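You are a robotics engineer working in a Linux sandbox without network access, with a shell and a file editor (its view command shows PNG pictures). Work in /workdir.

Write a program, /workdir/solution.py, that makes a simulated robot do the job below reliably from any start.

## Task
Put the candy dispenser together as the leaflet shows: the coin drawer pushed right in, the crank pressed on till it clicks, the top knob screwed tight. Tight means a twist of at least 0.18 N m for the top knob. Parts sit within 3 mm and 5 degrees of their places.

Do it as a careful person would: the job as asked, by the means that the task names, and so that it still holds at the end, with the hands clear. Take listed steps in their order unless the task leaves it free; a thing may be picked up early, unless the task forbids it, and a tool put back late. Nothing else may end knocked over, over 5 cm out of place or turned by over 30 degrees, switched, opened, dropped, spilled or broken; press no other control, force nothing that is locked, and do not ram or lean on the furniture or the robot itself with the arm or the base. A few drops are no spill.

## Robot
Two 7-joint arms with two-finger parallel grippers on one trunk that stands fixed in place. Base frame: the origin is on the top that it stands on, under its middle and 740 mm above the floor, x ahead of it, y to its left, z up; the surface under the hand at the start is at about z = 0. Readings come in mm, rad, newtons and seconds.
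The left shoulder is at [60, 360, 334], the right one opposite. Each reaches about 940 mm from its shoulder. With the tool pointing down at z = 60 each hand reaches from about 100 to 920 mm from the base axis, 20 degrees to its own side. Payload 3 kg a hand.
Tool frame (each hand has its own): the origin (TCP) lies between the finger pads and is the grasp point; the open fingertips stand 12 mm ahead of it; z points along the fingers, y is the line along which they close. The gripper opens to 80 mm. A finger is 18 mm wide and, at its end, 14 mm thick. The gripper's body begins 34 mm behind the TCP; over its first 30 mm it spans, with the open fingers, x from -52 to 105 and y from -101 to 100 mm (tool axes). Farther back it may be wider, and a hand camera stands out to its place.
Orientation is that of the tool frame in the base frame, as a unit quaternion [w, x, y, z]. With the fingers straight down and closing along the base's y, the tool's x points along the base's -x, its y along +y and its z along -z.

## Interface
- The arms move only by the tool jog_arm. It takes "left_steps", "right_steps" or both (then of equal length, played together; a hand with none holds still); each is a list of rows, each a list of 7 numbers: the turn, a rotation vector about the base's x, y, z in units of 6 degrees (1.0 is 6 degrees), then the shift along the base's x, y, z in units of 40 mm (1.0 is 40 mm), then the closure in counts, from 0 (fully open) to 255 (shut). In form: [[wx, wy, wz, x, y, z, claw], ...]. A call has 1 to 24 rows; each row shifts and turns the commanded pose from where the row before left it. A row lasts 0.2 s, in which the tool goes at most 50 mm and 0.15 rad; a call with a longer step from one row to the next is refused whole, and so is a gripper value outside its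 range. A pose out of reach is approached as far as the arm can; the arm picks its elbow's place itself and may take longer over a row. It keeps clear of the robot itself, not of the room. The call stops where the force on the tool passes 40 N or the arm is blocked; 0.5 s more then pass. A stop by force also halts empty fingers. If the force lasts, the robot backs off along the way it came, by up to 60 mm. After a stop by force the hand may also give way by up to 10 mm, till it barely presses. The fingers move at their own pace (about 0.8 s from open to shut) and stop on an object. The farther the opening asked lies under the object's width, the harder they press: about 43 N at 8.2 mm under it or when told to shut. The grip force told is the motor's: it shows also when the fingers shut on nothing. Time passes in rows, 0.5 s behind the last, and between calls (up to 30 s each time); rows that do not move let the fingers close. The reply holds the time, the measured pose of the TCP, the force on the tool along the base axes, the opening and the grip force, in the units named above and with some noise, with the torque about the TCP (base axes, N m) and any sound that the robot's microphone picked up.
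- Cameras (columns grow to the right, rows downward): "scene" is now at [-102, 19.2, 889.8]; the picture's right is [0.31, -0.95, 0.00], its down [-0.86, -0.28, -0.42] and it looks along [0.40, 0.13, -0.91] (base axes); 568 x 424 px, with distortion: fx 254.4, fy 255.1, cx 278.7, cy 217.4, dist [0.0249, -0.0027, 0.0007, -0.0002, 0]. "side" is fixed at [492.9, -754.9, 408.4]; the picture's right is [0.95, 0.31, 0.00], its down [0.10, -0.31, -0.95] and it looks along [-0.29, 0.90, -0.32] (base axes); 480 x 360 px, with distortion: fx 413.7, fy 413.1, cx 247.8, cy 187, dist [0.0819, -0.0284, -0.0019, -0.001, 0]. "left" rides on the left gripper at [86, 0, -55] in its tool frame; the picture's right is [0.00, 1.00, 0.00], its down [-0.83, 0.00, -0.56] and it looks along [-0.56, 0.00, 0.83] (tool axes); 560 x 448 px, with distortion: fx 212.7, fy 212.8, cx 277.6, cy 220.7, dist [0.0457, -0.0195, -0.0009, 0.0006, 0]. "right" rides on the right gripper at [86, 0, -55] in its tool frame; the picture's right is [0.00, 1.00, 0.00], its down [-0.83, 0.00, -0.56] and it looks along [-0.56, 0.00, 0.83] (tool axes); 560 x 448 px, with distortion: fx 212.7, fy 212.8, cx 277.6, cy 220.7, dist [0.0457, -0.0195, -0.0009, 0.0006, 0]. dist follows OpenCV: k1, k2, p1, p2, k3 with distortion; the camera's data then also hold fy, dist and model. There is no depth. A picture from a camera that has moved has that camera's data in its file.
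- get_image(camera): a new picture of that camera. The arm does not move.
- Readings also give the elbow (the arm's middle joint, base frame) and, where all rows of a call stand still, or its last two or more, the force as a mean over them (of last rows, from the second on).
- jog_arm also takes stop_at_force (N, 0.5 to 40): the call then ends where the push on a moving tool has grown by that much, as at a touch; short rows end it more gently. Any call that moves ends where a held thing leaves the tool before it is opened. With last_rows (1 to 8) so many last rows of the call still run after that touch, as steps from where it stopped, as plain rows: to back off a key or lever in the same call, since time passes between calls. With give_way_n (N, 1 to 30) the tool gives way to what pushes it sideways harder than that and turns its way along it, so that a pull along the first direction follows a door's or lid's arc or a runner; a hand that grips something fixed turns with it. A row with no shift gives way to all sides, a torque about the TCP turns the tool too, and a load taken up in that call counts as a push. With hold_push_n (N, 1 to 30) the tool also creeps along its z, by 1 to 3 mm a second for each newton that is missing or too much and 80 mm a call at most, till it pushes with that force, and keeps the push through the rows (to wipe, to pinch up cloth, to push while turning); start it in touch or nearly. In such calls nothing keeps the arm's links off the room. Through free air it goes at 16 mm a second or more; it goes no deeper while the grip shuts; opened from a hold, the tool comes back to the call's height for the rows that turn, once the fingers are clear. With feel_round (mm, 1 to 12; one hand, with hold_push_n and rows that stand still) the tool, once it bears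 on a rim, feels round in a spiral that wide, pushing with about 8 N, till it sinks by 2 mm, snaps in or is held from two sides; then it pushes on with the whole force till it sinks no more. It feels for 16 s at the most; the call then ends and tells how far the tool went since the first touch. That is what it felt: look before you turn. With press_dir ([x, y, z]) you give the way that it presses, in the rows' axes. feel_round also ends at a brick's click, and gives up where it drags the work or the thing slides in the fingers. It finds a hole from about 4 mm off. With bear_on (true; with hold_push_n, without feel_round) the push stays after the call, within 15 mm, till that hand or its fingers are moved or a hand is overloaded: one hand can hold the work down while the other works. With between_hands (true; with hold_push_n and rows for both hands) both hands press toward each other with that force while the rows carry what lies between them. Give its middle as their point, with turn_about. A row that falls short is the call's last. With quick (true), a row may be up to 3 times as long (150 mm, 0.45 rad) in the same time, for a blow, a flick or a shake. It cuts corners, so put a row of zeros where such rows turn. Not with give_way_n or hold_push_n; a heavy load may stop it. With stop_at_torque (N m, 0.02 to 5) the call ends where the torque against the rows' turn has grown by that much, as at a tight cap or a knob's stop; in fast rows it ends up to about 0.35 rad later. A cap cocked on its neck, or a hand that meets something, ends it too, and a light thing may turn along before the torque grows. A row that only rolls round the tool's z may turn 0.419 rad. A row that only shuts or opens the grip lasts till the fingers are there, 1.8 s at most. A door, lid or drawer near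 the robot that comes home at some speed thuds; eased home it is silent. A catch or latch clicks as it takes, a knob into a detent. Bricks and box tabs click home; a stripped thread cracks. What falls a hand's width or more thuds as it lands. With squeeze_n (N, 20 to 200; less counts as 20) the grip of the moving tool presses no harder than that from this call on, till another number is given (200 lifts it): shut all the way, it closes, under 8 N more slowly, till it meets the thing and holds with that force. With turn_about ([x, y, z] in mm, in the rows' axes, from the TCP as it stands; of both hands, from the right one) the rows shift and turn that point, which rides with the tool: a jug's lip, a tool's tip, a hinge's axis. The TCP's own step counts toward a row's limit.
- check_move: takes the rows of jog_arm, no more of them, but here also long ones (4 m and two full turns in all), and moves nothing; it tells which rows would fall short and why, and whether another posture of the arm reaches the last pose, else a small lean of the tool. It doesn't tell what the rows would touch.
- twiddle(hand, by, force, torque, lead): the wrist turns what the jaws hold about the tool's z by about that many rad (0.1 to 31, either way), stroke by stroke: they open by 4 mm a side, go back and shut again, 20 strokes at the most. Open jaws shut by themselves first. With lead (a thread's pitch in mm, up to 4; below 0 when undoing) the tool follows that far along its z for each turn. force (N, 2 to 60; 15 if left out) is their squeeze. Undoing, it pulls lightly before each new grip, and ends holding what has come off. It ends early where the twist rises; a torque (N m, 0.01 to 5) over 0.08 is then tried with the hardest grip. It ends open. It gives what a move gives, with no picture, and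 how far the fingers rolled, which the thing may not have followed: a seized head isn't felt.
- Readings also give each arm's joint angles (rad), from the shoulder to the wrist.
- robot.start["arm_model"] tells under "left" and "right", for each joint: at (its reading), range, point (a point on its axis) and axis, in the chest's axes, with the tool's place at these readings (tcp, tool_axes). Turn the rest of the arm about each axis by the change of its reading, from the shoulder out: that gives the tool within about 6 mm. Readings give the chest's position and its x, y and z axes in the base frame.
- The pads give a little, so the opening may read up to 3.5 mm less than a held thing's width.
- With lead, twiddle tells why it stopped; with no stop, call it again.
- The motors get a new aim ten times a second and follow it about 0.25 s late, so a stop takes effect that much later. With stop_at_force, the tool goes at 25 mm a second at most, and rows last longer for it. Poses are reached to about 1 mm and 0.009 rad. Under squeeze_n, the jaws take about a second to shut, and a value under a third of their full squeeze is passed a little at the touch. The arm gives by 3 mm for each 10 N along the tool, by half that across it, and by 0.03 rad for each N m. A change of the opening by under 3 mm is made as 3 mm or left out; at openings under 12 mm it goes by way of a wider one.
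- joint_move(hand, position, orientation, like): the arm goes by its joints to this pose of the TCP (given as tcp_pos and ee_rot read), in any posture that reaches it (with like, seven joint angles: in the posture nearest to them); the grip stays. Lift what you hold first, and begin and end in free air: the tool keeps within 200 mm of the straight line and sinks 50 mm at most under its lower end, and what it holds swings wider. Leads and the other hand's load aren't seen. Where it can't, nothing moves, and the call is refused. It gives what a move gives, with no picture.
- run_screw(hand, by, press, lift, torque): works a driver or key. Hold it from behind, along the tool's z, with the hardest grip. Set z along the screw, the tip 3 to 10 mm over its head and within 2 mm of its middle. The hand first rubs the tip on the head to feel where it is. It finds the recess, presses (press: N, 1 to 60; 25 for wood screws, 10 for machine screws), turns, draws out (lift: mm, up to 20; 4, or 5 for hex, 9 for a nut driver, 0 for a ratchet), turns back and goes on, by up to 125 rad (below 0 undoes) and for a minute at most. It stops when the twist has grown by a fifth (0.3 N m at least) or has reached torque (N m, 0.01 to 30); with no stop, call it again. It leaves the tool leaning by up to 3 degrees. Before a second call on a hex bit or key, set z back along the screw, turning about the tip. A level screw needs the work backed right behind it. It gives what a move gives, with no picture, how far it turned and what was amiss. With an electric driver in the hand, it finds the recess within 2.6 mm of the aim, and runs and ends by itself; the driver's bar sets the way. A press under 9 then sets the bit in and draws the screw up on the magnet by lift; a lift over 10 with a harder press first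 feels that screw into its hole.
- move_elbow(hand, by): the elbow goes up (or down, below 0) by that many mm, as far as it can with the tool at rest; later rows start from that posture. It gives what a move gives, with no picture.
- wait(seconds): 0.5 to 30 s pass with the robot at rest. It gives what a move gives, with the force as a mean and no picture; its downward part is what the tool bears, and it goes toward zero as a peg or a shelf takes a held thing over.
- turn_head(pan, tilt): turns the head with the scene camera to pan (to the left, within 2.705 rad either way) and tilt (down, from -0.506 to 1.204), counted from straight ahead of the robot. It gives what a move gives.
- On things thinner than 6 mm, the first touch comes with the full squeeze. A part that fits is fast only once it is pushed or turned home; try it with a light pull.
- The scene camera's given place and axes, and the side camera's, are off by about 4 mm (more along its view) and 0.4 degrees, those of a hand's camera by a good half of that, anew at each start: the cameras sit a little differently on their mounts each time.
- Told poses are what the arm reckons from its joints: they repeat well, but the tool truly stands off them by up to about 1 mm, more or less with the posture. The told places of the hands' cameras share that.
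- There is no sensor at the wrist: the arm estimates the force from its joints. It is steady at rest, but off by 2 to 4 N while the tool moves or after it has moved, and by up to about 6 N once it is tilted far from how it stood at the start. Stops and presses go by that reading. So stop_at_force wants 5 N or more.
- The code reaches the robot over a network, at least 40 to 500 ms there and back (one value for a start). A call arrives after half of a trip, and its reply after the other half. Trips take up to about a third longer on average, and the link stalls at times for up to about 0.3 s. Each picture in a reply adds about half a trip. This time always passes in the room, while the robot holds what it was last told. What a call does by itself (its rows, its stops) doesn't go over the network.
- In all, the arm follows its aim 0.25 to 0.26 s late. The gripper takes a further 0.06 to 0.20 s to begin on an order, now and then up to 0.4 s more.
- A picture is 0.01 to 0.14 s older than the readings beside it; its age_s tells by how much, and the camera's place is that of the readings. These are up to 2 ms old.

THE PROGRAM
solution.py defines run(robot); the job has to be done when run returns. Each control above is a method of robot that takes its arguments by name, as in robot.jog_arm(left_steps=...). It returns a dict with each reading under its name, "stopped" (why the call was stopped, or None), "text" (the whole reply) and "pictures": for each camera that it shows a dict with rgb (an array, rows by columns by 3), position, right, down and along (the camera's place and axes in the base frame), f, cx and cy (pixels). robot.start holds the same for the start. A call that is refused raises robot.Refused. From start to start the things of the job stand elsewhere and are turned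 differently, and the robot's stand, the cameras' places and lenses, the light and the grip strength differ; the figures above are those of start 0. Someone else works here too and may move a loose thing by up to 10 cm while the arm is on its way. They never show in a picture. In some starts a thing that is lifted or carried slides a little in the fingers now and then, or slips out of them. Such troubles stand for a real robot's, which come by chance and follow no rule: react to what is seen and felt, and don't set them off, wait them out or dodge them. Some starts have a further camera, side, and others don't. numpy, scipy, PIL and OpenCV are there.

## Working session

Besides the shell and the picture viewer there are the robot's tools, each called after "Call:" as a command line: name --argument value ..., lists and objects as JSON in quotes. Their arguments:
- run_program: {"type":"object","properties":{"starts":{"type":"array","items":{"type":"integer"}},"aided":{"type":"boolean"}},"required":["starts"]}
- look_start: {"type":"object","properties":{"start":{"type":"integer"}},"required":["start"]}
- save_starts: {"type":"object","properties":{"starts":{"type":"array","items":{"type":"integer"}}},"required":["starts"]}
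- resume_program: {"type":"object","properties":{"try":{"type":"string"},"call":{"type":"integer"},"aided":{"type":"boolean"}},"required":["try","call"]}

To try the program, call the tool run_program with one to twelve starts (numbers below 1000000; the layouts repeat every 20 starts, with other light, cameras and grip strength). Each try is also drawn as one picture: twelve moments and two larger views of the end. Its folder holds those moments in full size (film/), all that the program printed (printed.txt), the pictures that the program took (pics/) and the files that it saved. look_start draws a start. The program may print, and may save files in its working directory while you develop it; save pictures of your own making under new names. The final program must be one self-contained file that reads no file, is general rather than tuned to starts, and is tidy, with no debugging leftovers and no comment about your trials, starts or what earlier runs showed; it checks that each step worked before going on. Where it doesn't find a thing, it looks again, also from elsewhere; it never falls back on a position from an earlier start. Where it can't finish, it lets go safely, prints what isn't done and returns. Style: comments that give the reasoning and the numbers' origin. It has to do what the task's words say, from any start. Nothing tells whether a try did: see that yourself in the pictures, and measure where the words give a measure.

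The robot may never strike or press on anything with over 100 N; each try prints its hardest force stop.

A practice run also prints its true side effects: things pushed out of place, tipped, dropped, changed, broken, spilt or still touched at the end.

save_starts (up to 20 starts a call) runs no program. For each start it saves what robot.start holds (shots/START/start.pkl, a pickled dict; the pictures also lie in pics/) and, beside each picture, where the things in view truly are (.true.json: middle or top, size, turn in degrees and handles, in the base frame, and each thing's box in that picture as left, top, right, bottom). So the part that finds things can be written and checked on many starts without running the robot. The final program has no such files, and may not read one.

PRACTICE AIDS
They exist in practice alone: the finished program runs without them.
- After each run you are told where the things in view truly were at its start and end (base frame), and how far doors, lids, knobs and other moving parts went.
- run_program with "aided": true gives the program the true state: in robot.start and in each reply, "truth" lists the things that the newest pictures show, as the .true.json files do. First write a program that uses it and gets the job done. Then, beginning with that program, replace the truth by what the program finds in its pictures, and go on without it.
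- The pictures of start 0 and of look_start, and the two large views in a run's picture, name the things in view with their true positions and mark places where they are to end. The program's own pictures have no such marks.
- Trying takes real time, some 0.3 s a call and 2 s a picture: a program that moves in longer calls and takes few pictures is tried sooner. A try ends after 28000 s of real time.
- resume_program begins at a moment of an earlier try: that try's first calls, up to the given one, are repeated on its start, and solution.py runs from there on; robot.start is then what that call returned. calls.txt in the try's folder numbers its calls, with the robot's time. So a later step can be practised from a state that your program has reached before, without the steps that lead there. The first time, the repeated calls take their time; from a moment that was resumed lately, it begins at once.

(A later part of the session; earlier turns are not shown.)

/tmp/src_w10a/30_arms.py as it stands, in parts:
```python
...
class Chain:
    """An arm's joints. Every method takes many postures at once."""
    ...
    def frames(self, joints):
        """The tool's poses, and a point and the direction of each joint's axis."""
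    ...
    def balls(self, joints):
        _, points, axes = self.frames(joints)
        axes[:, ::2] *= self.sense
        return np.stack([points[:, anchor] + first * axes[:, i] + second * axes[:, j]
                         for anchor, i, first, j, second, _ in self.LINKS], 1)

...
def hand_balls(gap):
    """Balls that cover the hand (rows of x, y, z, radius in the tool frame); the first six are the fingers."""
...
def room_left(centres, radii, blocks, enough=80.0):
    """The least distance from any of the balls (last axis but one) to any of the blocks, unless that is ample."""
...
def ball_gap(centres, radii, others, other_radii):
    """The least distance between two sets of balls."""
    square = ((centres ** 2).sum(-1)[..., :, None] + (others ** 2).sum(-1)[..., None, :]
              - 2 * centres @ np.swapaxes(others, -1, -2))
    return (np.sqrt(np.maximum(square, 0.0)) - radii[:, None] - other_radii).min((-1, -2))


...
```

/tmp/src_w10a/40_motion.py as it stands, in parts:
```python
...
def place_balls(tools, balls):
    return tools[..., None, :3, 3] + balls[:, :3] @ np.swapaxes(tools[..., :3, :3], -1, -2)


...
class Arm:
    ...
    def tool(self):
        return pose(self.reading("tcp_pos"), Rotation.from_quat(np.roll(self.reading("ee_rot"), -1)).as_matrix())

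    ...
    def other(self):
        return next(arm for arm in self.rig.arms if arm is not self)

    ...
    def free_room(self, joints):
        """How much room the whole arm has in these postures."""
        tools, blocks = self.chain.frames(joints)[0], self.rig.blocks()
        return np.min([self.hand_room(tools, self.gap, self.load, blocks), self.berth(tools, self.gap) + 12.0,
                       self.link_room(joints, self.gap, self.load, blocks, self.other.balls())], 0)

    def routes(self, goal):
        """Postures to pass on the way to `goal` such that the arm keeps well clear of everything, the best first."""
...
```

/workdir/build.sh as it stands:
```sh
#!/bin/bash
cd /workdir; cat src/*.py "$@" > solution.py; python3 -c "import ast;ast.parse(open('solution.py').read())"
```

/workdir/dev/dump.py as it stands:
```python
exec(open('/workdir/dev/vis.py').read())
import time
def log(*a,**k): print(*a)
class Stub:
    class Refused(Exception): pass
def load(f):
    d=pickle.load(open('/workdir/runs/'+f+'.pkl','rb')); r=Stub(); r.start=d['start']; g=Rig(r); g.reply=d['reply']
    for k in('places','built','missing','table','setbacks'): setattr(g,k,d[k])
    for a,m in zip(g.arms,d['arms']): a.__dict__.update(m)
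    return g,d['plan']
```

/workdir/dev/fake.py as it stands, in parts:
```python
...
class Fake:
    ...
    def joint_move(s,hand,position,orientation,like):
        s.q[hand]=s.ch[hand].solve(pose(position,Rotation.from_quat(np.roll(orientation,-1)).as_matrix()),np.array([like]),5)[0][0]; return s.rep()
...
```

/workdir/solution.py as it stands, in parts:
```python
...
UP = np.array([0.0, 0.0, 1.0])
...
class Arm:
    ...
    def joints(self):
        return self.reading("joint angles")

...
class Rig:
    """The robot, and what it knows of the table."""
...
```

View /workdir/runs/043_start141/film.png

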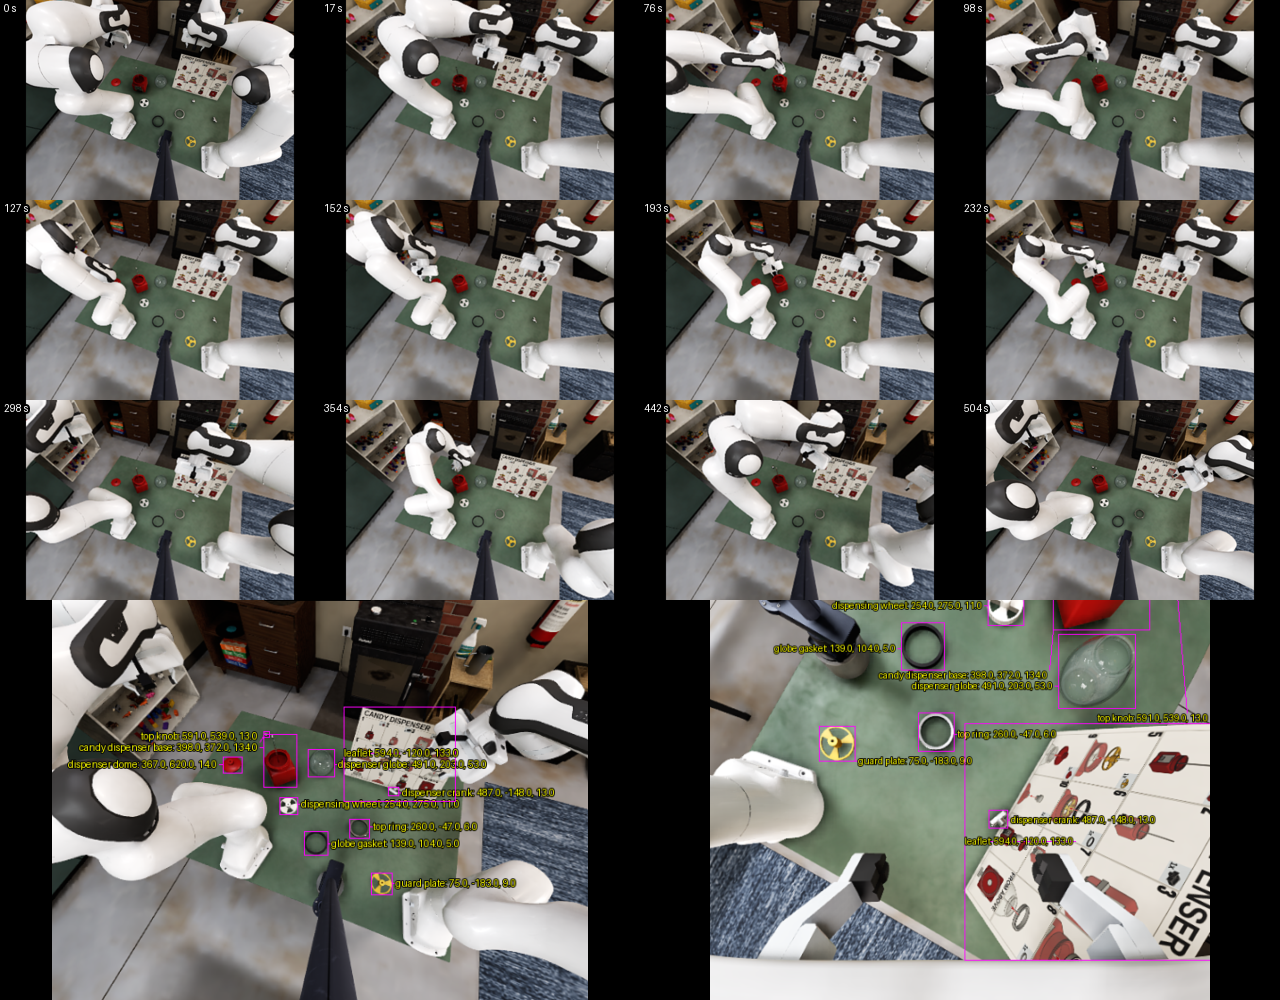

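```bash
cd /workdir && for s in 148 149; do echo == $s; grep -B3 -A4 "SETBACK" runs/043_start$s/log.txt | cut -c1-260; done; echo; grep -h "refused\|> check" runs/043_start*/log.txt | cut -c1-420
```

```text
== 148
 215/ 92 v15 find globe 0.01 | true-est [ -33.  -239.     0.5]
 218/ 92 v16 lying drawer 0.60 160 | true-est [ 0.7  0.  -0. ] yaw 0
 225/ 92 v16    > stopped in row 7 (left hand): the held thing left the tool; the commanded pose is now the measured one
 225/ 92 v16 SETBACK it slipped out of the fingers [d01]
 233/ 93 v17 find dome 0.93 | true-est [-1.  3.  0.]
 233/ 95 v17 find drawer 0.88 | true-est [1.1 1.  0. ] yaw 0
 233/ 95 v17 find globe 0.33 | true-est [4.  6.  0.5]
 233/ 95 v17 find knob 0.92 | true-est [2. 3. 0.]
--
 474/116 v37 base 0.73 547 | true-est [ 2.2 -0.4  0.5] yaw 0
 474/116 v37 rod [ 1.1  0.1 -0. ] 0.80 88
 474/116 v37 in hand wheel 20.80 (0.74, 134, array([ 0.2, -0.1,  0.1]), array([ 0. , -1.4,  0. ])) (0.81, 136, array([ 0.4, -0.1,  0.3]), array([ 3.5, -2. , -3.1])) | true-est [ 0.5 -0.5  0. ] yaw 6
 474/117 v37 SETBACK it slid in the fingers [d03]
 482/117 v39 base 0.72 508 | true-est [ 2.2 -0.2  0. ] yaw 0
 482/117 v39 rod [ 1.3  0.  -0. ] 0.83 88
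 482/117 v39 in hand wheel 20.60 (0.73, 136, array([ 0.1, -0.1, -0. ]), array([ 0.1, -0.3,  0.1])) (0.83, 137, array([0.3, 0.1, 0.2]), array([ 2.3, -0.8, -1.6])) | true-est [ 0.4 -0.6  0.5] yaw 3
 490/117 v39 threading 258.00 | true-est [ 0.3 -0.3 -0.3] yaw 1
== 149
 289/108 v22 find crank 0.89 | true-est [ 1.4  1.1 -0. ] yaw -4
 292/108 v23 lying crank 0.75 60 | true-est [ 1.7 -2.2 -0. ] yaw 0
 300/108 v23    > stopped in row 5 (left hand): the held thing left the tool; the commanded pose is now the measured one
 300/108 v23 SETBACK it slipped out of the fingers [d01]
 316/110 v24 find guard 0.89 | true-est [2. 2. 0.] yaw 0
 316/110 v24 find ring 0.93 | true-est [ 0.  -4.   0.5]
 316/110 v24 find knob 0.93 | true-est [0. 0. 0.]
 316/114 v24 find crank 0.90 | true-est [ 0.5 -1.4 -0. ] yaw 6
--
 474/133 v31 refused right [ 0.7 -0.3  0.8  2.4 -0.9  0.5 -1.5] [ 0.7 -0.3  0.8  2.4 -0.9  0.5 -1.5] [ 0.7 -0.3  0.8  2.4 -0.9  0.5 -1.6] it found no way there; nothing moved
 474/133 v31 refused right [ 0.7 -0.3  0.8  2.4 -0.9  0.5 -1.5] [ 0.7 -0.3  0.8  2.4 -0.9  0.5 -1.5] [ 0.7 -0.3  0.8  2.4 -0.9  0.5 -1.6] it found no way there; nothing moved
 474/133 v31 barred right [135.  183.   25.5] [ 0.7 -0.3  0.8  2.4 -0.9  0.5 -1.6] [d03]
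 474/133 v31 SETBACK no arm can get there [d04]
 484/134 v32 find dome 0.07 | true-est [-3. -4.  0.]
 484/135 v32 find wheel 0.93 | true-est [1. 0. 0.] yaw -0
 484/135 v32 find ring 0.03 | true-est [-51.    2.    0.5]
 484/135 v32 find globe 0.00 | true-est [ 50.  -23.    0.5]
--
 503/138 v32 refused right [ 1.5 -0.3 -0.3  2.5 -1.2  0.6 -1.7] [ 1.6 -0.3 -0.3  2.5 -1.2  0.6 -1.7] [ 1.9 -0.2 -0.3  2.4 -1.2  0.7 -1.4] it found no way there; nothing moved
 504/138 v32 refused right [ 1.7 -0.3 -0.3  2.4 -1.1  0.7 -1.6] [ 1.8 -0.3 -0.4  2.4 -1.1  0.7 -1.6] [ 1.9 -0.2 -0.3  2.4 -1.2  0.7 -1.4] it found no way there; nothing moved
 504/138 v32 barred right [135.  183.   25.5] [ 1.9 -0.2 -0.3  2.4 -1.2  0.7 -1.4] [d05]
 504/138 v32 SETBACK no arm can get there [d06]
 513/139 v33 find dome 0.06 | true-est [6. 2. 0.]
 513/140 v33 find wheel 0.90 | true-est [1. 0. 0.] yaw -0
 513/140 v33 find ring 0.03 | true-est [-51.  -34.    0.5]
 513/140 v33 find globe 0.00 | true-est [ 50.  -23.    0.5]

 377/ 71 v27 refused left [ 0.2 -1.2  0.4  2.4 -2.5 -0.6  0.3] [ 0.6 -1.5  0.6  2.8 -1.2  0.6 -0.5] [ 1.4 -0.3  0.1  2.4 -0.6  0.8 -1.7] it found no way there; nothing moved
 377/ 71 v27 refused left [ 0.2 -1.2  0.4  2.4 -2.5 -0.6  0.3] [ 0.9 -1.5  0.3  2.8 -1.3  0.7 -0.4] [ 2.  -0.3 -0.5  2.4 -0.8  0.9 -1.6] it found no way there; nothing moved
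 446/ 77 v31 refused left [ 0.2 -1.2  0.4  2.4 -2.5 -0.6  0.3] [ 0.8 -1.5  0.4  2.8 -1.3  0.7 -0.4] [ 1.8 -0.3 -0.3  2.4 -0.7  0.8 -1.6] it found no way there; nothing moved
 455/130 v31 refused right [ 0.7 -0.5 -0.2  2.3 -0.8  1.1 -0.5] None [ 1.3 -0.2  0.2  2.4 -1.1  0.7 -1.5] it found no way there; nothing moved
 458/130 v31 refused right [ 1.  -0.4  0.   2.4 -0.9  0.9 -1. ] [ 1.  -0.4 -0.   2.3 -0.9  0.9 -1. ] [ 1.3 -0.2  0.2  2.4 -1.1  0.7 -1.5] it found no way there; nothing moved
 460/130 v31 refused right [ 1.1 -0.3  0.1  2.4 -1.   0.8 -1.2] [ 1.1 -0.3  0.1  2.4 -1.   0.8 -1.2] [ 1.3 -0.2  0.2  2.4 -1.1  0.7 -1.5] it found no way there; nothing moved
 461/131 v31 refused right [ 1.2 -0.2  0.2  2.4 -1.   0.7 -1.3] [ 1.2 -0.2  0.1  2.4 -1.   0.7 -1.3] [ 1.3 -0.2  0.2  2.4 -1.1  0.7 -1.5] it found no way there; nothing moved
 462/131 v31 refused right [ 1.2 -0.2  0.2  2.4 -1.   0.7 -1.4] [ 1.2 -0.2  0.2  2.4 -1.   0.7 -1.4] [ 1.3 -0.2  0.2  2.4 -1.1  0.7 -1.5] it found no way there; nothing moved
 464/131 v31 refused right [ 1.1 -0.5  0.   2.5 -1.   0.6 -1.2] [ 1.2 -0.5  0.   2.5 -1.1  0.6 -1.2] [ 1.3 -0.2  0.2  2.4 -1.1  0.7 -1.5] it found no way there; nothing moved
 465/131 v31 refused right [ 1.2 -0.3  0.1  2.5 -1.1  0.6 -1.3] [ 1.2 -0.3  0.1  2.5 -1.1  0.7 -1.3] [ 1.3 -0.2  0.2  2.4 -1.1  0.7 -1.5] it found no way there; nothing moved
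 467/132 v31 refused right [ 1.2 -0.3  0.2  2.4 -1.1  0.7 -1.4] [ 1.3 -0.3  0.1  2.4 -1.1  0.7 -1.4] [ 1.3 -0.2  0.2  2.4 -1.1  0.7 -1.5] it found no way there; nothing moved
 469/132 v31 refused right [ 0.9 -0.4  0.5  2.5 -1.   0.5 -1.4] [ 0.8 -0.4  0.5  2.5 -1.   0.5 -1.4] [ 0.7 -0.3  0.8  2.4 -0.9  0.5 -1.6] it found no way there; nothing moved
 470/132 v31 refused right [ 0.8 -0.3  0.7  2.4 -1.   0.5 -1.5] [ 0.8 -0.3  0.7  2.4 -0.9  0.5 -1.5] [ 0.7 -0.3  0.8  2.4 -0.9  0.5 -1.6] it found no way there; nothing moved
 470/132 v31 refused right [ 0.8 -0.3  0.7  2.4 -1.   0.5 -1.5] [ 0.7 -0.3  0.7  2.4 -0.9  0.5 -1.5] [ 0.7 -0.3  0.8  2.4 -0.9  0.5 -1.6] it found no way there; nothing moved
 472/132 v31 refused right [ 0.6 -0.4  0.8  2.5 -0.9  0.4 -1.4] [ 0.6 -0.4  0.8  2.5 -0.9  0.4 -1.4] [ 0.7 -0.3  0.8  2.4 -0.9  0.5 -1.6] it found no way there; nothing moved
 472/133 v31 refused right [ 0.6 -0.4  0.8  2.5 -0.9  0.4 -1.4] None [ 0.7 -0.3  0.8  2.4 -0.9  0.5 -1.6] it found no way there; nothing moved
 474/133 v31 refused right [ 0.7 -0.3  0.8  2.4 -0.9  0.5 -1.5] [ 0.7 -0.3  0.8  2.4 -0.9  0.5 -1.5] [ 0.7 -0.3  0.8  2.4 -0.9  0.5 -1.6] it found no way there; nothing moved
 474/133 v31 refused right [ 0.7 -0.3  0.8  2.4 -0.9  0.5 -1.5] [ 0.7 -0.3  0.8  2.4 -0.9  0.5 -1.5] [ 0.7 -0.3  0.8  2.4 -0.9  0.5 -1.6] it found no way there; nothing moved
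 474/133 v31 refused right [ 0.7 -0.3  0.8  2.4 -0.9  0.5 -1.5] [ 0.7 -0.3  0.8  2.4 -0.9  0.5 -1.5] [ 0.7 -0.3  0.8  2.4 -0.9  0.5 -1.6] it found no way there; nothing moved
 494/136 v32 refused right [ 0.7 -0.6 -0.   2.5 -0.7  1.1 -0.9] [ 0.8 -0.6 -0.   2.5 -0.7  1.1 -0.9] [ 1.9 -0.2 -0.3  2.4 -1.2  0.7 -1.4] it found no way there; nothing moved
 496/137 v32 refused right [ 1.3 -0.4 -0.1  2.4 -0.9  0.9 -1.2] [ 1.3 -0.4 -0.2  2.4 -0.9  0.9 -1.1] [ 1.9 -0.2 -0.3  2.4 -1.2  0.7 -1.4] it found no way there; nothing moved
 497/137 v32 refused right [ 1.5 -0.3 -0.2  2.4 -1.   0.8 -1.2] [ 1.6 -0.3 -0.2  2.4 -1.   0.8 -1.2] [ 1.9 -0.2 -0.3  2.4 -1.2  0.7 -1.4] it found no way there; nothing moved
 499/137 v32 refused right [ 1.7 -0.2 -0.2  2.4 -1.   0.7 -1.3] [ 1.7 -0.2 -0.3  2.4 -1.   0.7 -1.3] [ 1.9 -0.2 -0.3  2.4 -1.2  0.7 -1.4] it found no way there; nothing moved
 500/137 v32 refused right [ 1.7 -0.3 -0.2  2.5 -1.1  0.6 -1.3] [ 1.7 -0.3 -0.2  2.5 -1.1  0.6 -1.3] [ 1.9 -0.2 -0.3  2.4 -1.2  0.7 -1.4] it found no way there; nothing moved
 501/138 v32 refused right [ 1.7 -0.2 -0.2  2.4 -1.1  0.7 -1.4] [ 1.8 -0.3 -0.3  2.4 -1.1  0.7 -1.4] [ 1.9 -0.2 -0.3  2.4 -1.2  0.7 -1.4] it found no way there; nothing moved
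 503/138 v32 refused right [ 1.5 -0.3 -0.3  2.5 -1.2  0.6 -1.7] [ 1.6 -0.3 -0.3  2.5 -1.2  0.6 -1.7] [ 1.9 -0.2 -0.3  2.4 -1.2  0.7 -1.4] it found no way there; nothing moved
 504/138 v32 refused right [ 1.7 -0.3 -0.3  2.4 -1.1  0.7 -1.6] [ 1.8 -0.3 -0.4  2.4 -1.1  0.7 -1.6] [ 1.9 -0.2 -0.3  2.4 -1.2  0.7 -1.4] it found no way there; nothing moved
 857/175 v67 refused left [ 1.7  0.4 -1.8  2.2  0.2  1.1  0.7] [ 1.7 -0.  -1.4  2.  -0.3  0.8  0.9] [ 1.9 -0.4 -0.6  2.4 -0.3  1.1  0.4] it found no way there; nothing moved
 857/175 v67 refused left [ 1.7  0.4 -1.8  2.2  0.2  1.1  0.7] [ 1.8 -0.2 -1.   2.  -0.   1.1  0.4] [ 1.9 -0.4 -0.6  2.4 -0.3  1.1  0.4] it found no way there; nothing moved
 857/176 v67 refused left [ 1.7  0.4 -1.8  2.2  0.2  1.1  0.7] [ 1.9 -0.2 -1.3  2.1  0.2  1.2  0.4] [ 1.9 -0.4 -0.6  2.4 -0.3  1.1  0.4] it found no way there; nothing moved
 857/176 v67 refused left [ 1.7  0.4 -1.8  2.2  0.2  1.1  0.7] [ 1.6 -0.3 -1.2  2.1 -0.2  1.4  0.7] [ 1.9 -0.4 -0.6  2.4 -0.3  1.1  0.4] it found no way there; nothing moved
 857/176 v67 refused left [ 1.7  0.4 -1.8  2.2  0.2  1.1  0.7] [ 1.7 -0.1 -1.1  2.1  0.   1.1  0.6] [ 1.9 -0.4 -0.6  2.4 -0.3  1.1  0.4] it found no way there; nothing moved
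 857/177 v67 refused left [ 1.7  0.4 -1.8  2.2  0.2  1.1  0.7] [ 1.8 -0.2 -1.   2.  -0.   1.1  0.4] [ 1.9 -0.4 -0.6  2.4 -0.3  1.1  0.4] it found no way there; nothing moved
 857/177 v67 refused left [ 1.7  0.4 -1.8  2.2  0.2  1.1  0.7] [ 1.9 -0.2 -1.3  2.1  0.2  1.2  0.4] [ 1.9 -0.4 -0.6  2.4 -0.3  1.1  0.4] it found no way there; nothing moved
 857/177 v67 refused left [ 1.7  0.4 -1.8  2.2  0.2  1.1  0.7] [ 1.6 -0.3 -1.2  2.1 -0.2  1.4  0.7] [ 1.9 -0.4 -0.6  2.4 -0.3  1.1  0.4] it found no way there; nothing moved
 857/177 v67 refused left [ 1.7  0.4 -1.8  2.2  0.2  1.1  0.7] [ 1.8 -0.2 -1.   2.  -0.1  1.1  0.3] [ 1.9 -0.5 -0.6  2.4 -0.3  1.1  0.2] it found no way there; nothing moved
 857/178 v67 refused left [ 1.7  0.4 -1.8  2.2  0.2  1.1  0.7] [ 1.9 -0.2 -1.3  2.1  0.2  1.2  0.3] [ 1.9 -0.5 -0.6  2.4 -0.3  1.1  0.2] it found no way there; nothing moved
```

```bash
cd /workdir && ./build.sh && grep -H "barred" runs/043_start*/log.txt runs/037_start*/printed.txt | sed 's/runs.//; s/.log.txt//; s/.printed.txt//' | cut -c1-150 && cat > /tmp/q2.py <<'E'
exec(open('/workdir/dev/dump.py').read())
import glob
def parts(g,a,q):
    q=q[None]; L=a.chain.balls(q); S=Chain.SIZES; hand=np.concatenate([hand_balls(a.gap),a.load]); C=place_balls(a.chain.frames(q)[0],hand)
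    mast=g.fixed[:7]; oc,orad=a.other.balls()
    def w(c,r,bl):
        d=[room_left(c[:,k:k+1],r[k:k+1],bl)[0] for k in range(len(r))]; k=int(np.argmin(d)); return '%.0f(%d z%.0f)'%(d[k],k,c[0,k,2])
    return 'L-mast %s H-mast %s L-feet %s H-feet %s self %.0f other %.0f'%(w(L,S,mast),w(C,hand[:,3],mast),w(L[:,8:],S[8:],g.fixed[7:]),w(C,hand[:,3],g.fixed[7:]),ball_gap(np.concatenate([C,L[:,17:]],1),np.concatenate([hand[:,3],S[17:]]),L[:,:6],S[:6])[0],ball_gap(np.concatenate([L,C],1),np.concatenate([S,hand[:,3]]),oc,orad)[0])
for f in sorted(glob.glob('/workdir/runs/04[3]_*/d*.pkl')+glob.glob('/workdir/runs/037_*/d*.pkl')):
    n=f[14:-4]; g,plan=load(n)
    if not plan: continue
    a=next(a for a in g.arms if a.name==plan[0]); q=plan[2][0]
    print(n,a.name,'dq %.2f'%np.abs(q-a.joints).max(),'routes',len(a.routes(q)),'\n   now ',parts(g,a,a.joints),'\n   goal',parts(g,a,q))
E
OMP_NUM_THREADS=1 python3 /tmp/q2.py
```

```text
043_start144: 377/ 71 v27 barred left [ 153.7 -146.9  246. ] [ 1.4 -0.3  0.1  2.4 -0.6  0.8 -1.7] [d02]
043_start144: 377/ 71 v27 barred left [ 153.7 -146.9  246. ] [ 2.  -0.3 -0.5  2.4 -0.8  0.9 -1.6] [d03]
043_start144: 377/ 72 v27 barred left [ 153.7 -146.9  246. ] [ 1.2 -0.3  0.3  2.4 -0.4  0.8  1.3] [d04]
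043_start144: 377/ 72 v27 barred left [ 153.7 -146.9  246. ] [ 1.3 -0.1  0.3  2.2 -0.5  1.1  1.8] [d05]
043_start144: 377/ 72 v27 barred left [ 153.7 -146.9  246. ] [ 2.1 -0.1 -0.5  2.2 -0.6  1.1  1.9] [d06]
043_start144: 446/ 78 v31 barred left [ 154.2 -146.   246. ] [ 1.8 -0.3 -0.3  2.4 -0.7  0.8 -1.6] [d08]
043_start146: 747/ 97 v55 barred left [ 228.  -135.    20.3] [ 2.4 -0.2 -1.1  2.1 -0.2  1.1 -1.8] [d01]
043_start146: 747/ 97 v55 barred left [ 228.  -135.    20.3] [ 2.4 -0.2 -1.1  2.1 -0.2  1.1 -0.2] [d02]
043_start146: 747/ 98 v55 barred left [ 228.  -135.    20.3] [ 2.3 -0.2 -1.   2.1 -0.2  1.1  1.9] [d03]
043_start148: 321/107 v26 barred left [ 127.5 -236.1   16.2] [-0.5  0.7  1.9  2.4 -0.8  0.7  0.2] [d02]
043_start149: 467/132 v31 barred right [135.  183.   25.5] [ 1.3 -0.2  0.2  2.4 -1.1  0.7 -1.5] [d02]
043_start149: 474/133 v31 barred right [135.  183.   25.5] [ 0.7 -0.3  0.8  2.4 -0.9  0.5 -1.6] [d03]
043_start149: 504/138 v32 barred right [135.  183.   25.5] [ 1.9 -0.2 -0.3  2.4 -1.2  0.7 -1.4] [d05]
043_start149: 857/177 v67 barred left [209.2  -2.3 259.4] [ 1.9 -0.4 -0.6  2.4 -0.3  1.1  0.4] [d07]
037_start123: 516/ 97 v46 barred left [260.9 177.7 238.4] [-0.4 -1.1  0.5  2.5  0.5  1.7  1.7] [d02]
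037_start123: 516/ 98 v46 barred left [260.9 177.7 238.4] [ 1.7 -1.2 -0.6  2.4 -0.6  1.8 -3.5] [d03]
037_start123: 516/100 v46 barred left [260.8 177.7 238.4] [ 1.6 -1.4 -0.5  2.6 -0.5  1.9 -2.1] [d04]
037_start123: 516/102 v46 barred left [260.9 177.7 238.4] [-0.3 -1.   0.6  2.5  0.5  1.6  1.3] [d05]
037_start123: 516/103 v46 barred left [260.9 177.7 238.4] [ 1.6 -1.3 -0.6  2.5 -0.6  1.8 -3. ] [d06]
037_start123: 516/105 v46 barred left [261.  177.7 238.4] [-0.3 -1.   0.6  2.4  0.5  1.6  0.9] [d07]
037_start123: 516/106 v46 barred left [261.  177.6 238.4] [-0.2 -1.   0.6  2.4  0.5  1.6  0.2] [d08]
037_start123: 516/108 v46 barred left [260.9 177.6 238.4] [-0.1 -1.2  0.6  2.5  0.5  1.7 -1.1] [d09]
037_start123: 516/110 v46 barred left [260.9 177.6 238.4] [-0.1 -1.1  0.6  2.5  0.5  1.7 -0.8] [d10]
037_start123: 516/112 v46 barred left [260.9 177.6 238.4] [-0.  -1.2  0.5  2.5  0.5  1.8 -1.3] [d11]
037_start123: 545/114 v46 barred left [260.9 177.6 238.4] [-0.  -1.3  0.5  2.5  0.5  1.8 -1.6] [d13]
037_start123: 545/115 v46 barred left [261.  177.6 238.4] [-0.1 -1.1  0.6  2.4  0.5  1.7 -0.5] [d14]
037_start123: 545/117 v46 barred left [261.  177.6 238.4] [-0.1 -1.   0.6  2.4  0.5  1.6 -0. ] [d15]
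037_start123: 545/119 v46 barred left [261.  177.6 238.4] [-0.1 -1.   0.6  2.4  0.5  1.6 -0.3] [d16]
037_start123: 545/120 v46 barred left [261.  177.7 238.4] [-0.2 -0.9  0.6  2.4  0.5  1.6  0.5] [d17]
037_start138: 258/ 75 v22 barred left [348.5  65.4  80.1] [ 1.4 -0.6 -0.5  2.5  2.8 -0.5  0.1] [d01]
037_start138: 262/ 78 v22 barred left [348.5  65.4  80.1] [ 1.5 -0.7 -0.6  2.6  2.6 -0.5  0.3] [d03]
037_start139: 433/115 v28 barred right [186.  297.   25.7] [ 1.1  0.6  0.3  1.1  0.3  1.7 -2.2] [d01]
037_start139: 436/116 v28 barred right [186.  297.   25.5] [ 0.9  0.6  0.6  1.2  0.1  1.6 -2.1] [d02]
037_start139: 448/125 v28 barred right [186.  297.   25.7] [ 0.7  0.9  1.   1.1 -0.2  1.7 -1.9] [d04]
037_start139: 462/134 v28 barred right [186.  297.   25.7] [ 1.4  0.6 -0.2  1.1  0.5  1.8 -2.3] [d06]
037_start139: 863/191 v64 barred left [208.3 104.3 259.8] [ 0.1 -0.9  0.8  2.6  0.6  1.4  0.7] [d08]
037_start139: 863/192 v64 barred left [208.3 104.5 259.8] [ 0.1 -1.   0.8  2.6  0.6  1.4  0. ] [d09]
037_start139: 863/192 v64 barred left [208.3 104.5 259.8] [ 0.2 -1.   0.8  2.6  0.6  1.4 -0.2] [d10]
037_start139: 863/193 v64 barred left [208.4 104.6 259.8] [ 0.2 -1.1  0.8  2.6  0.7  1.5 -0.7] [d11]
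037_start139: 863/193 v64 barred left [208.5 104.6 259.8] [ 0.3 -1.1  0.7  2.7  0.7  1.5 -1. ] [d12]
037_start139: 863/193 v64 barred left [208.4 104.6 259.8] [ 0.2 -1.   0.8  2.6  0.6  1.4 -0.5] [d13]
037_start139: 863/194 v64 barred left [208.6 104.6 259.8] [ 0.3 -1.2  0.7  2.7  0.7  1.5 -1.2] [d14]
037_start139: 863/194 v64 barred left [208.3 104.4 259.8] [ 0.2 -0.9  0.8  2.6  0.6  1.3  0.3] [d15]
037_start139: 863/195 v64 barred left [208.6 104.6 259.8] [ 0.3 -1.2  0.7  2.7  0.6  1.6 -1.5] [d16]
037_start123/d02 left dq 2.17 routes 82 
   now  L-mast 940(0 z334) H-mast 939(27 z252) L-feet 940(0 z708) H-feet 939(27 z252) self 233 other 437 
   goal L-mast 940(0 z334) H-mast 939(27 z381) L-feet 940(0 z606) H-feet 939(27 z381) self 110 other 333
037_start123/d03 left dq 3.57 routes 46 
   now  L-mast 940(0 z334) H-mast 939(27 z252) L-feet 940(0 z708) H-feet 939(27 z252) self 233 other 437 
   goal L-mast 940(0 z334) H-mast 939(27 z381) L-feet 940(0 z568) H-feet 939(27 z381) self 114 other 418
037_start123/d04 left dq 2.22 routes 35 
   now  L-mast 940(0 z334) H-mast 939(27 z252) L-feet 940(0 z708) H-feet 939(27 z252) self 233 other 437 
   goal L-mast 940(0 z334) H-mast 939(27 z381) L-feet 940(0 z546) H-feet 109(27 z381) self 50 other 414
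037_start123/d05 left dq 2.20 routes 79 
   now  L-mast 940(0 z334) H-mast 939(27 z252) L-feet 940(0 z708) H-feet 939(27 z252) self 233 other 437 
   goal L-mast 940(0 z334) H-mast 939(27 z381) L-feet 940(0 z631) H-feet 939(27 z381) self 139 other 331
037_start123/d06 left dq 3.10 routes 41 
   now  L-mast 940(0 z334) H-mast 939(27 z252) L-feet 940(0 z708) H-feet 939(27 z252) self 233 other 437 
   goal L-mast 940(0 z334) H-mast 939(27 z381) L-feet 940(0 z566) H-feet 939(27 z381) self 87 other 446
037_start123/d07 left dq 2.23 routes 81 
   now  L-mast 940(0 z334) H-mast 939(27 z252) L-feet 940(0 z708) H-feet 939(27 z252) self 233 other 437 
   goal L-mast 940(0 z334) H-mast 939(27 z381) L-feet 940(0 z646) H-feet 939(27 z381) self 158 other 323
037_start123/d08 left dq 2.27 routes 80 
   now  L-mast 940(0 z334) H-mast 939(27 z252) L-feet 940(0 z708) H-feet 939(27 z252) self 233 other 437 
   goal L-mast 136(11 z647) H-mast 939(27 z381) L-feet 940(0 z637) H-feet 939(27 z381) self 159 other 300
037_start123/d09 left dq 2.21 routes 78 
   now  L-mast 940(0 z334) H-mast 939(27 z252) L-feet 940(0 z708) H-feet 939(27 z252) self 233 other 437 
   goal L-mast 89(11 z628) H-mast 939(27 z381) L-feet 940(0 z586) H-feet 939(27 z381) self 104 other 288
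037_start123/d10 left dq 2.24 routes 79 
   now  L-mast 940(0 z334) H-mast 939(27 z252) L-feet 940(0 z708) H-feet 939(27 z252) self 233 other 437 
   goal L-mast 91(11 z633) H-mast 939(27 z381) L-feet 940(0 z598) H-feet 939(27 z381) self 119 other 285
037_start123/d11 left dq 2.18 routes 76 
   now  L-mast 940(0 z334) H-mast 939(27 z252) L-feet 940(0 z708) H-feet 939(27 z252) self 233 other 437 
   goal L-mast 92(11 z625) H-mast 939(27 z381) L-feet 940(0 z577) H-feet 939(27 z381) self 89 other 295
037_start123/d13 left dq 2.46 routes 85 
   now  L-mast 940(0 z334) H-mast 939(27 z382) L-feet 940(0 z718) H-feet 939(27 z382) self 223 other 414 
   goal L-mast 100(11 z623) H-mast 939(27 z381) L-feet 940(0 z571) H-feet 939(27 z381) self 75 other 307
037_start123/d14 left dq 2.57 routes 85 
   now  L-mast 940(0 z334) H-mast 939(27 z382) L-feet 940(0 z718) H-feet 939(27 z382) self 223 other 414 
   goal L-mast 99(11 z638) H-mast 939(27 z381) L-feet 940(0 z613) H-feet 939(27 z381) self 133 other 287
037_start123/d15 left dq 2.59 routes 85 
   now  L-mast 940(0 z334) H-mast 939(27 z382) L-feet 940(0 z718) H-feet 939(27 z382) self 223 other 414 
   goal L-mast 125(11 z645) H-mast 939(27 z381) L-feet 940(0 z632) H-feet 939(27 z381) self 153 other 295
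037_start123/d16 left dq 2.58 routes 85 
   now  L-mast 940(0 z334) H-mast 939(27 z382) L-feet 940(0 z718) H-feet 939(27 z382) self 223 other 414 
   goal L-mast 110(11 z642) H-mast 939(27 z381) L-feet 940(0 z624) H-feet 939(27 z381) self 145 other 291
037_start123/d17 left dq 2.56 routes 84 
   now  L-mast 940(0 z334) H-mast 939(27 z382) L-feet 940(0 z718) H-feet 939(27 z382) self 223 other 414 
   goal L-mast 940(0 z334) H-mast 939(27 z381) L-feet 940(0 z651) H-feet 939(27 z381) self 164 other 314
037_start138/d01 left dq 3.80 routes 62 
   now  L-mast 114(6 z501) H-mast 952(24 z422) L-feet 82(9 z401) H-feet 952(24 z422) self 361 other 62 
   goal L-mast 940(0 z334) H-mast 952(24 z441) L-feet 940(0 z702) H-feet 952(24 z441) self 111 other 346
037_start138/d03 left dq 3.60 routes 61 
   now  L-mast 114(6 z501) H-mast 952(24 z421) L-feet 83(9 z401) H-feet 952(24 z421) self 361 other 62 
   goal L-mast 940(0 z334) H-mast 952(24 z441) L-feet 940(0 z693) H-feet 952(24 z441) self 105 other 346
037_start139/d01 right dq 0.05 routes 45 
   now  L-mast 940(0 z334) H-mast 952(24 z466) L-feet 940(0 z616) H-feet 52(0 z350) self 366 other 47 
   goal L-mast 940(0 z334) H-mast 952(24 z466) L-feet 940(0 z617) H-feet 52(0 z350) self 366 other 47
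037_start139/d02 right dq 0.02 routes 44 
   now  L-mast 940(0 z334) H-mast 952(24 z472) L-feet 940(0 z621) H-feet 53(0 z349) self 368 other 48 
   goal L-mast 940(0 z334) H-mast 952(24 z472) L-feet 940(0 z622) H-feet 52(0 z350) self 368 other 47
037_start139/d04 right dq 0.02 routes 45 
   now  L-mast 940(0 z334) H-mast 952(24 z466) L-feet 940(0 z572) H-feet 53(0 z349) self 366 other 48 
   goal L-mast 940(0 z334) H-mast 952(24 z466) L-feet 940(0 z570) H-feet 52(0 z350) self 366 other 47
037_start139/d06 right dq 0.01 routes 46 
   now  L-mast 101(7 z532) H-mast 952(24 z467) L-feet 940(0 z618) H-feet 52(0 z351) self 366 other 47 
   goal L-mast 102(7 z532) H-mast 952(24 z466) L-feet 940(0 z618) H-feet 52(0 z350) self 366 other 47
037_start139/d08 left dq 3.00 routes 0 
   now  L-mast 119(5 z535) H-mast 952(24 z490) L-feet 940(0 z660) H-feet 952(24 z490) self 195 other 341 
   goal L-mast 83(11 z593) H-mast 952(24 z491) L-feet 940(0 z644) H-feet 952(24 z491) self 157 other 258
037_start139/d09 left dq 3.03 routes 0 
   now  L-mast 119(5 z535) H-mast 952(24 z490) L-feet 940(0 z660) H-feet 952(24 z490) self 195 other 341 
   goal L-mast 55(11 z587) H-mast 952(24 z491) L-feet 940(0 z629) H-feet 952(24 z491) self 149 other 201
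037_start139/d10 left dq 3.02 routes 0 
   now  L-mast 119(5 z535) H-mast 952(24 z490) L-feet 940(0 z660) H-feet 952(24 z490) self 195 other 341 
   goal L-mast 53(11 z585) H-mast 952(24 z491) L-feet 940(0 z623) H-feet 952(24 z491) self 136 other 208
037_start139/d11 left dq 3.00 routes 0 
   now  L-mast 119(5 z535) H-mast 952(24 z490) L-feet 940(0 z660) H-feet 952(24 z490) self 195 other 341 
   goal L-mast 46(14 z569) H-mast 952(24 z491) L-feet 940(0 z598) H-feet 952(24 z491) self 114 other 238
037_start139/d12 left dq 2.97 routes 0 
   now  L-mast 119(5 z535) H-mast 952(24 z490) L-feet 940(0 z660) H-feet 952(24 z490) self 195 other 341 
   goal L-mast 48(14 z567) H-mast 93(6 z408) L-feet 940(0 z585) H-feet 952(24 z491) self 110 other 248
037_start139/d13 left dq 3.01 routes 0 
   now  L-mast 119(5 z535) H-mast 952(24 z490) L-feet 940(0 z660) H-feet 952(24 z490) self 195 other 341 
   goal L-mast 51(14 z572) H-mast 952(24 z491) L-feet 940(0 z614) H-feet 952(24 z491) self 126 other 226
037_start139/d14 left dq 2.94 routes 0 
   now  L-mast 119(5 z535) H-mast 952(24 z490) L-feet 940(0 z660) H-feet 952(24 z490) self 195 other 341 
   goal L-mast 55(14 z565) H-mast 110(6 z408) L-feet 940(0 z574) H-feet 952(24 z491) self 112 other 260
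037_start139/d15 left dq 2.99 routes 0 
   now  L-mast 119(5 z535) H-mast 952(24 z490) L-feet 940(0 z660) H-feet 952(24 z490) self 195 other 341 
   goal L-mast 72(11 z594) H-mast 952(24 z491) L-feet 940(0 z648) H-feet 952(24 z491) self 167 other 209
037_start139/d16 left dq 2.97 routes 0 
   now  L-mast 119(5 z535) H-mast 952(24 z490) L-feet 940(0 z660) H-feet 952(24 z490) self 195 other 341 
   goal L-mast 67(17 z563) H-mast 137(13 z436) L-feet 940(0 z567) H-feet 952(24 z491) self 87 other 275
043_start144/d02 left dq 1.99 routes 1 
   now  L-mast 940(0 z334) H-mast 952(24 z591) L-feet 940(0 z600) H-feet 952(24 z591) self 172 other 175 
   goal L-mast 20(17 z469) H-mast 47(26 z426) L-feet 940(0 z725) H-feet 952(24 z449) self 241 other 49
043_start144/d03 left dq 1.87 routes 1 
   now  L-mast 940(0 z334) H-mast 952(24 z591) L-feet 940(0 z600) H-feet 952(24 z591) self 172 other 175 
   goal L-mast 33(17 z474) H-mast 47(26 z426) L-feet 940(0 z723) H-feet 952(24 z449) self 232 other 49
043_start144/d04 left dq 2.04 routes 0 
   now  L-mast 940(0 z334) H-mast 952(24 z591) L-feet 940(0 z600) H-feet 952(24 z591) self 172 other 175 
   goal L-mast 16(17 z479) H-mast 63(25 z436) L-feet 940(0 z725) H-feet 952(24 z454) self 245 other 49
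043_start144/d05 left dq 2.00 routes 0 
   now  L-mast 940(0 z334) H-mast 952(24 z591) L-feet 940(0 z600) H-feet 952(24 z591) self 172 other 175 
   goal L-mast 7(14 z534) H-mast 125(24 z454) L-feet 940(0 z725) H-feet 70(6 z379) self 303 other 41
043_start144/d06 left dq 1.92 routes 0 
   now  L-mast 940(0 z334) H-mast 952(24 z591) L-feet 940(0 z600) H-feet 952(24 z591) self 172 other 175 
   goal L-mast 15(17 z501) H-mast 125(24 z454) L-feet 940(0 z725) H-feet 70(6 z379) self 308 other 41
043_start144/d08 left dq 1.92 routes 1 
   now  L-mast 940(0 z334) H-mast 952(24 z591) L-feet 940(0 z599) H-feet 952(24 z591) self 172 other 180 
   goal L-mast 29(17 z472) H-mast 46(26 z426) L-feet 940(0 z725) H-feet 952(24 z449) self 249 other 39
043_start146/d01 left dq 3.25 routes 0 
   now  L-mast 940(0 z334) H-mast 952(24 z467) L-feet 940(0 z624) H-feet 952(24 z467) self 220 other 256 
   goal L-mast 940(0 z334) H-mast 952(24 z478) L-feet 940(0 z722) H-feet 952(24 z478) self 299 other 118
043_start146/d02 left dq 3.28 routes 0 
   now  L-mast 940(0 z334) H-mast 952(24 z467) L-feet 940(0 z624) H-feet 952(24 z467) self 220 other 256 
   goal L-mast 940(0 z334) H-mast 952(24 z478) L-feet 940(0 z722) H-feet 952(24 z478) self 295 other 107
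043_start146/d03 left dq 4.79 routes 0 
   now  L-mast 940(0 z334) H-mast 952(24 z467) L-feet 940(0 z624) H-feet 952(24 z467) self 220 other 256 
   goal L-mast 940(0 z334) H-mast 952(24 z478) L-feet 940(0 z723) H-feet 952(24 z478) self 301 other 82
043_start148/d02 left dq 2.80 routes 0 
   now  L-mast 940(0 z334) H-mast 952(24 z426) L-feet 940(0 z708) H-feet 952(24 z426) self 293 other 119 
   goal L-mast 940(0 z334) H-mast 113(13 z410) L-feet 940(0 z649) H-feet 952(24 z459) self 189 other 80
043_start149/d02 right dq 0.09 routes 20 
   now  L-mast 73(19 z464) H-mast 98(26 z427) L-feet 940(0 z727) H-feet 952(24 z466) self 233 other 49 
   goal L-mast 27(19 z447) H-mast 59(26 z406) L-feet 940(0 z723) H-feet 71(6 z387) self 241 other 17
043_start149/d03 right dq 0.07 routes 12 
   now  L-mast 30(19 z442) H-mast 61(26 z410) L-feet 940(0 z714) H-feet 89(6 z401) self 187 other 32 
   goal L-mast 15(19 z441) H-mast 59(26 z406) L-feet 940(0 z717) H-feet 71(6 z387) self 201 other 17
043_start149/d05 right dq 0.18 routes 19 
   now  L-mast 64(19 z456) H-mast 73(26 z417) L-feet 940(0 z725) H-feet 952(24 z453) self 226 other 45 
   goal L-mast 32(19 z450) H-mast 59(26 z406) L-feet 940(0 z724) H-feet 71(6 z387) self 246 other 17
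043_start149/d07 left dq 1.25 routes 20 
   now  L-mast 940(0 z334) H-mast 952(24 z440) L-feet 940(0 z693) H-feet 952(24 z440) self 278 other 380 
   goal L-mast 940(0 z334) H-mast 952(24 z490) L-feet 940(0 z721) H-feet 952(24 z490) self 243 other 125
```

```bash
cd /workdir && cat > /tmp/q3.py <<'E'
exec(open('/workdir/dev/dump.py').read())
np.set_printoptions(precision=2,suppress=True,linewidth=200)
for n in ('043_start149/d07','037_start123/d02','037_start123/d13','037_start138/d01'):
    g,plan=load(n); a=next(a for a in g.arms if a.name==plan[0]); q=plan[2][0]
    print(n,a.holds,'gap',a.gap,'tool',a.tool[:3,3],a.tool[:3,2],'q',a.joints,'other',a.other.tool[:3,3],a.other.joints)
    for v in a.routes(q)[:3]:
        v=q if v is None else v
        qs=a.joints+np.linspace(0,1,6)[:,None]*(v-a.joints); T=a.chain.frames(qs)[0]
        print('  via',v,T[-1,:3,3],T[-1,:3,2],'room',a.free_room(qs).round())
print(a.chain.low,a.chain.high)
E
OMP_NUM_THREADS=1 python3 /tmp/q3.py; awk '$1>=845 && $1<=866' runs/043_start149/full.txt | cut -c1-150 | uniq -c; grep -n "85[0-9]\.. s\|86[0-3]\.. s" runs/043_start149/calls.txt | cut -c1-60 | head -30 | tr '\n' ';'
```

```text
043_start149/d07 dome gap 26.5 tool [553.3 406.8 308.2] [-0.08  0.2  -0.98] q [ 1.71  0.42 -1.82  2.23  0.22  1.09  0.65] other [ 289.9 -640.2  469.9] [-0.47 -0.66 -0.3   2.3  -0.18  1.48  0.18]
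  via [ 1.7  -0.07 -1.14  2.11  0.02  1.06  0.56] [515.05  73.14 330.65] [-0.04 -0.07 -1.  ] room [190. 189. 189.  71.  50.  32.]
  via [ 1.79 -0.22 -1.05  2.02 -0.05  1.08  0.4 ] [479.72  -3.34 413.48] [ 0.01 -0.21 -0.98] room [190. 188.  98.  59.  50. 183.]
  via [ 1.86 -0.22 -1.27  2.06  0.16  1.2   0.4 ] [482.32  52.03 365.7 ] [-0.24 -0.26 -0.93] room [190. 188. 185.  76.  47.  73.]
037_start123/d02 globe gap 67.2 tool [482.4 268.3 300.5] [-0.46 -0.48 -0.75] q [ 1.56  0.23 -1.64  2.16  0.65  1.64  0.11] other [ 289.7 -638.9  470.2] [-0.44 -0.67 -0.32  2.3  -0.2   1.48  0.19]
  via [-0.4  -1.13  0.54  2.5   0.49  1.69  1.71] [303.62 223.9  445.9 ] [ 0. -0. -1.] room [124. 158.  78. 168. 150.  60.]
  via [ 0.58 -0.45 -0.56  2.33  0.57  1.65  0.91] [397.73 239.41 429.46] [-0.43 -0.67 -0.61] room [124. 107. 158.  79.  82.  94.]
  via [ 0.56 -0.46 -0.56  2.33  0.57  1.68  0.91] [394.   244.98 432.52] [-0.43 -0.67 -0.6 ] room [124. 107. 158.  79.  82.  95.]
037_start123/d13 globe gap 67.2 tool [482.7 268.8 430.4] [-0.46 -0.47 -0.75] q [ 1.76  0.33 -1.95  1.93  0.68  1.98  0.18] other [ 289.7 -639.   470.2] [-0.44 -0.67 -0.32  2.3  -0.2   1.48  0.19]
  via [-0.01 -1.26  0.51  2.55  0.49  1.79 -1.59] [200.8  158.95 445.9 ] [ 0.  0. -1.] room [119. 100. 140. 156. 123.  60.]
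  via [ 0.88 -0.47 -0.73  2.23  0.59  1.87 -0.71] [358.84 208.34 470.52] [-0.65 -0.58 -0.48] room [119. 122. 125.  89. 141. 154.]
  via [ 0.86 -0.47 -0.73  2.23  0.59  1.89 -0.71] [355.76 215.07 474.07] [-0.66 -0.59 -0.47] room [119. 121. 102.  90. 138. 151.]
037_start138/d01 crank gap 45.4 tool [ 385.9 -424.1  338.3] [ 0.74 -0.27 -0.61] q [ 1.22  0.79  0.09  1.1  -1.03  0.9  -1.69] other [ 290.2 -640.3  470.3] [ 0.14 -0.88 -0.67  2.27 -0.5   1.62  0.51]
  via [ 1.4  -0.62 -0.55  2.54  2.77 -0.46  0.05] [323.85 108.92 339.05] [ 0.32 -0.57 -0.76] room [ 47.  90. 194. 191. 176. 103.]
  via [ 1.32  0.08 -0.24  1.82  0.87  0.21 -0.82] [ 419.61 -258.94  555.87] [ 0.28 -0.85 -0.44] room [ 47.  64.  90. 136. 194. 197.]
  via [ 1.3   0.08 -0.23  1.82  0.87  0.23 -0.82] [ 427.4  -252.81  554.92] [ 0.28 -0.85 -0.45] room [ 47.  67.  93. 139. 202. 197.]
[-2.86 -1.73 -2.86  0.1  -2.86 -0.58 -3.65] [2.86 1.73 2.86 3.04 2.86 3.12 2.08]
      1 845.9 v67 jog_arm left 5 rows d=[  1.9  -0.5 -39.1] claw 77  | pos [441.5, 479.6, 54.2] F [0.4, 0.1, 0.8] M [0.03, -0.02, 0.09] gap 55.9 | 
      1 848.9 v67 jog_arm left 12 rows d=[ -0.1   0.1 -25.4] claw 77 {'stop_at_force': 8.0} | pos [441.5, 479.5, 29.7] F [0.4, -0.2, 0.8] M [0.0, 0.02, 0.31] 
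      1 850.1 v67 jog_arm left 3 rows d=[-0.1  0.2 -0.9] claw 77  | pos [441.4, 480.1, 28.4] F [0.3, -0.8, 0.8] M [0.03, -0.02, 0.19] gap 55.9 | 
      1 851.4 v67 jog_arm left 1 rows d=[0. 0. 0.] claw 255  | pos [441.4, 480.1, 28.3] F [0.0, -0.7, 0.7] M [0.02, -0.03, 0.18] gap 26.5 | 
      1 855.2 v67 jog_arm left 16 rows d=[ -0.7   0.  327.2] claw 255  | pos [440.8, 480.2, 355.8] F [0.3, 0.2, -1.0] M [-0.11, -0.03, -0.1] gap 26.5 | 
     11 857.3 v67 joint_move left   | pos [553.3, 406.8, 308.2] F [-1.0, 0.7, -0.5] M [-0.14, 0.04, -0.02] gap 26.5 | 
      1 863.0 v67 joint_move left   | pos [532.4, 294.6, 274.8] F [-0.6, -1.1, -1.7] M [0.2, 0.01, -0.02] gap 26.5 | 
      1 864.3 v67 joint_move left   | pos [507.5, 210.6, 348.6] F [0.7, 0.0, -1.2] M [0.0, -0.02, -0.23] gap 26.5 | 
452:452 850.1 s jog_arm;453:453 851.4 s jog_arm;454:454 855.2 s jog_arm;455:455 857.3 s joint_move;456:456 863.0 s joint_move;
```

```bash
cd /workdir && cat > dev/e43.py <<'E'

def run(robot):
    np.set_printoptions(precision=2)
    rig=Rig(robot); a=rig.arms[0]; q0=a.joints.copy()
    def go(q,like=True,dz=0):
        T=a.chain.frames(q)[0][0]
        k=dict(hand=a.name,position=(T[:3,3]+dz*UP).tolist(),orientation=np.roll(Rotation.from_matrix(T[:3,:3]).as_quat(),1).tolist())
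        if like: k['like']=list(map(float,q))
        path=a.chain.frames(a.joints+np.linspace(0,1,9)[:,None]*(q-a.joints))[0][:,:3,3]
        try: rig.reply=robot.joint_move(**k); ok=True
        except robot.Refused as e: ok=False
        print(ok,'like',like,'dz',dz,T[:3,3].round(),'minz %.0f'%path[:,2].min(),'dq %.2f'%np.abs(a.joints-q).max())
        return ok
    def back():
        if np.abs(a.joints-q0).max()>0.03: print('  back',end=' '); go(q0)
    v=np.array([1.7,-0.07,-1.14,2.11,0.02,1.06,0.56])
    for s in (1,0.75,0.5,0.25):
        go(q0+s*(v-q0)); back()
    for dz in (40,80,150):
        go(v,dz=dz); back()
    go(v,like=False); back()
E
./build.sh dev/e43.py && sed -i '/#DBG/d' solution.py && python3 -c "import ast;ast.parse(open('/workdir/solution.py').read())"
```

```text
(no output)
```

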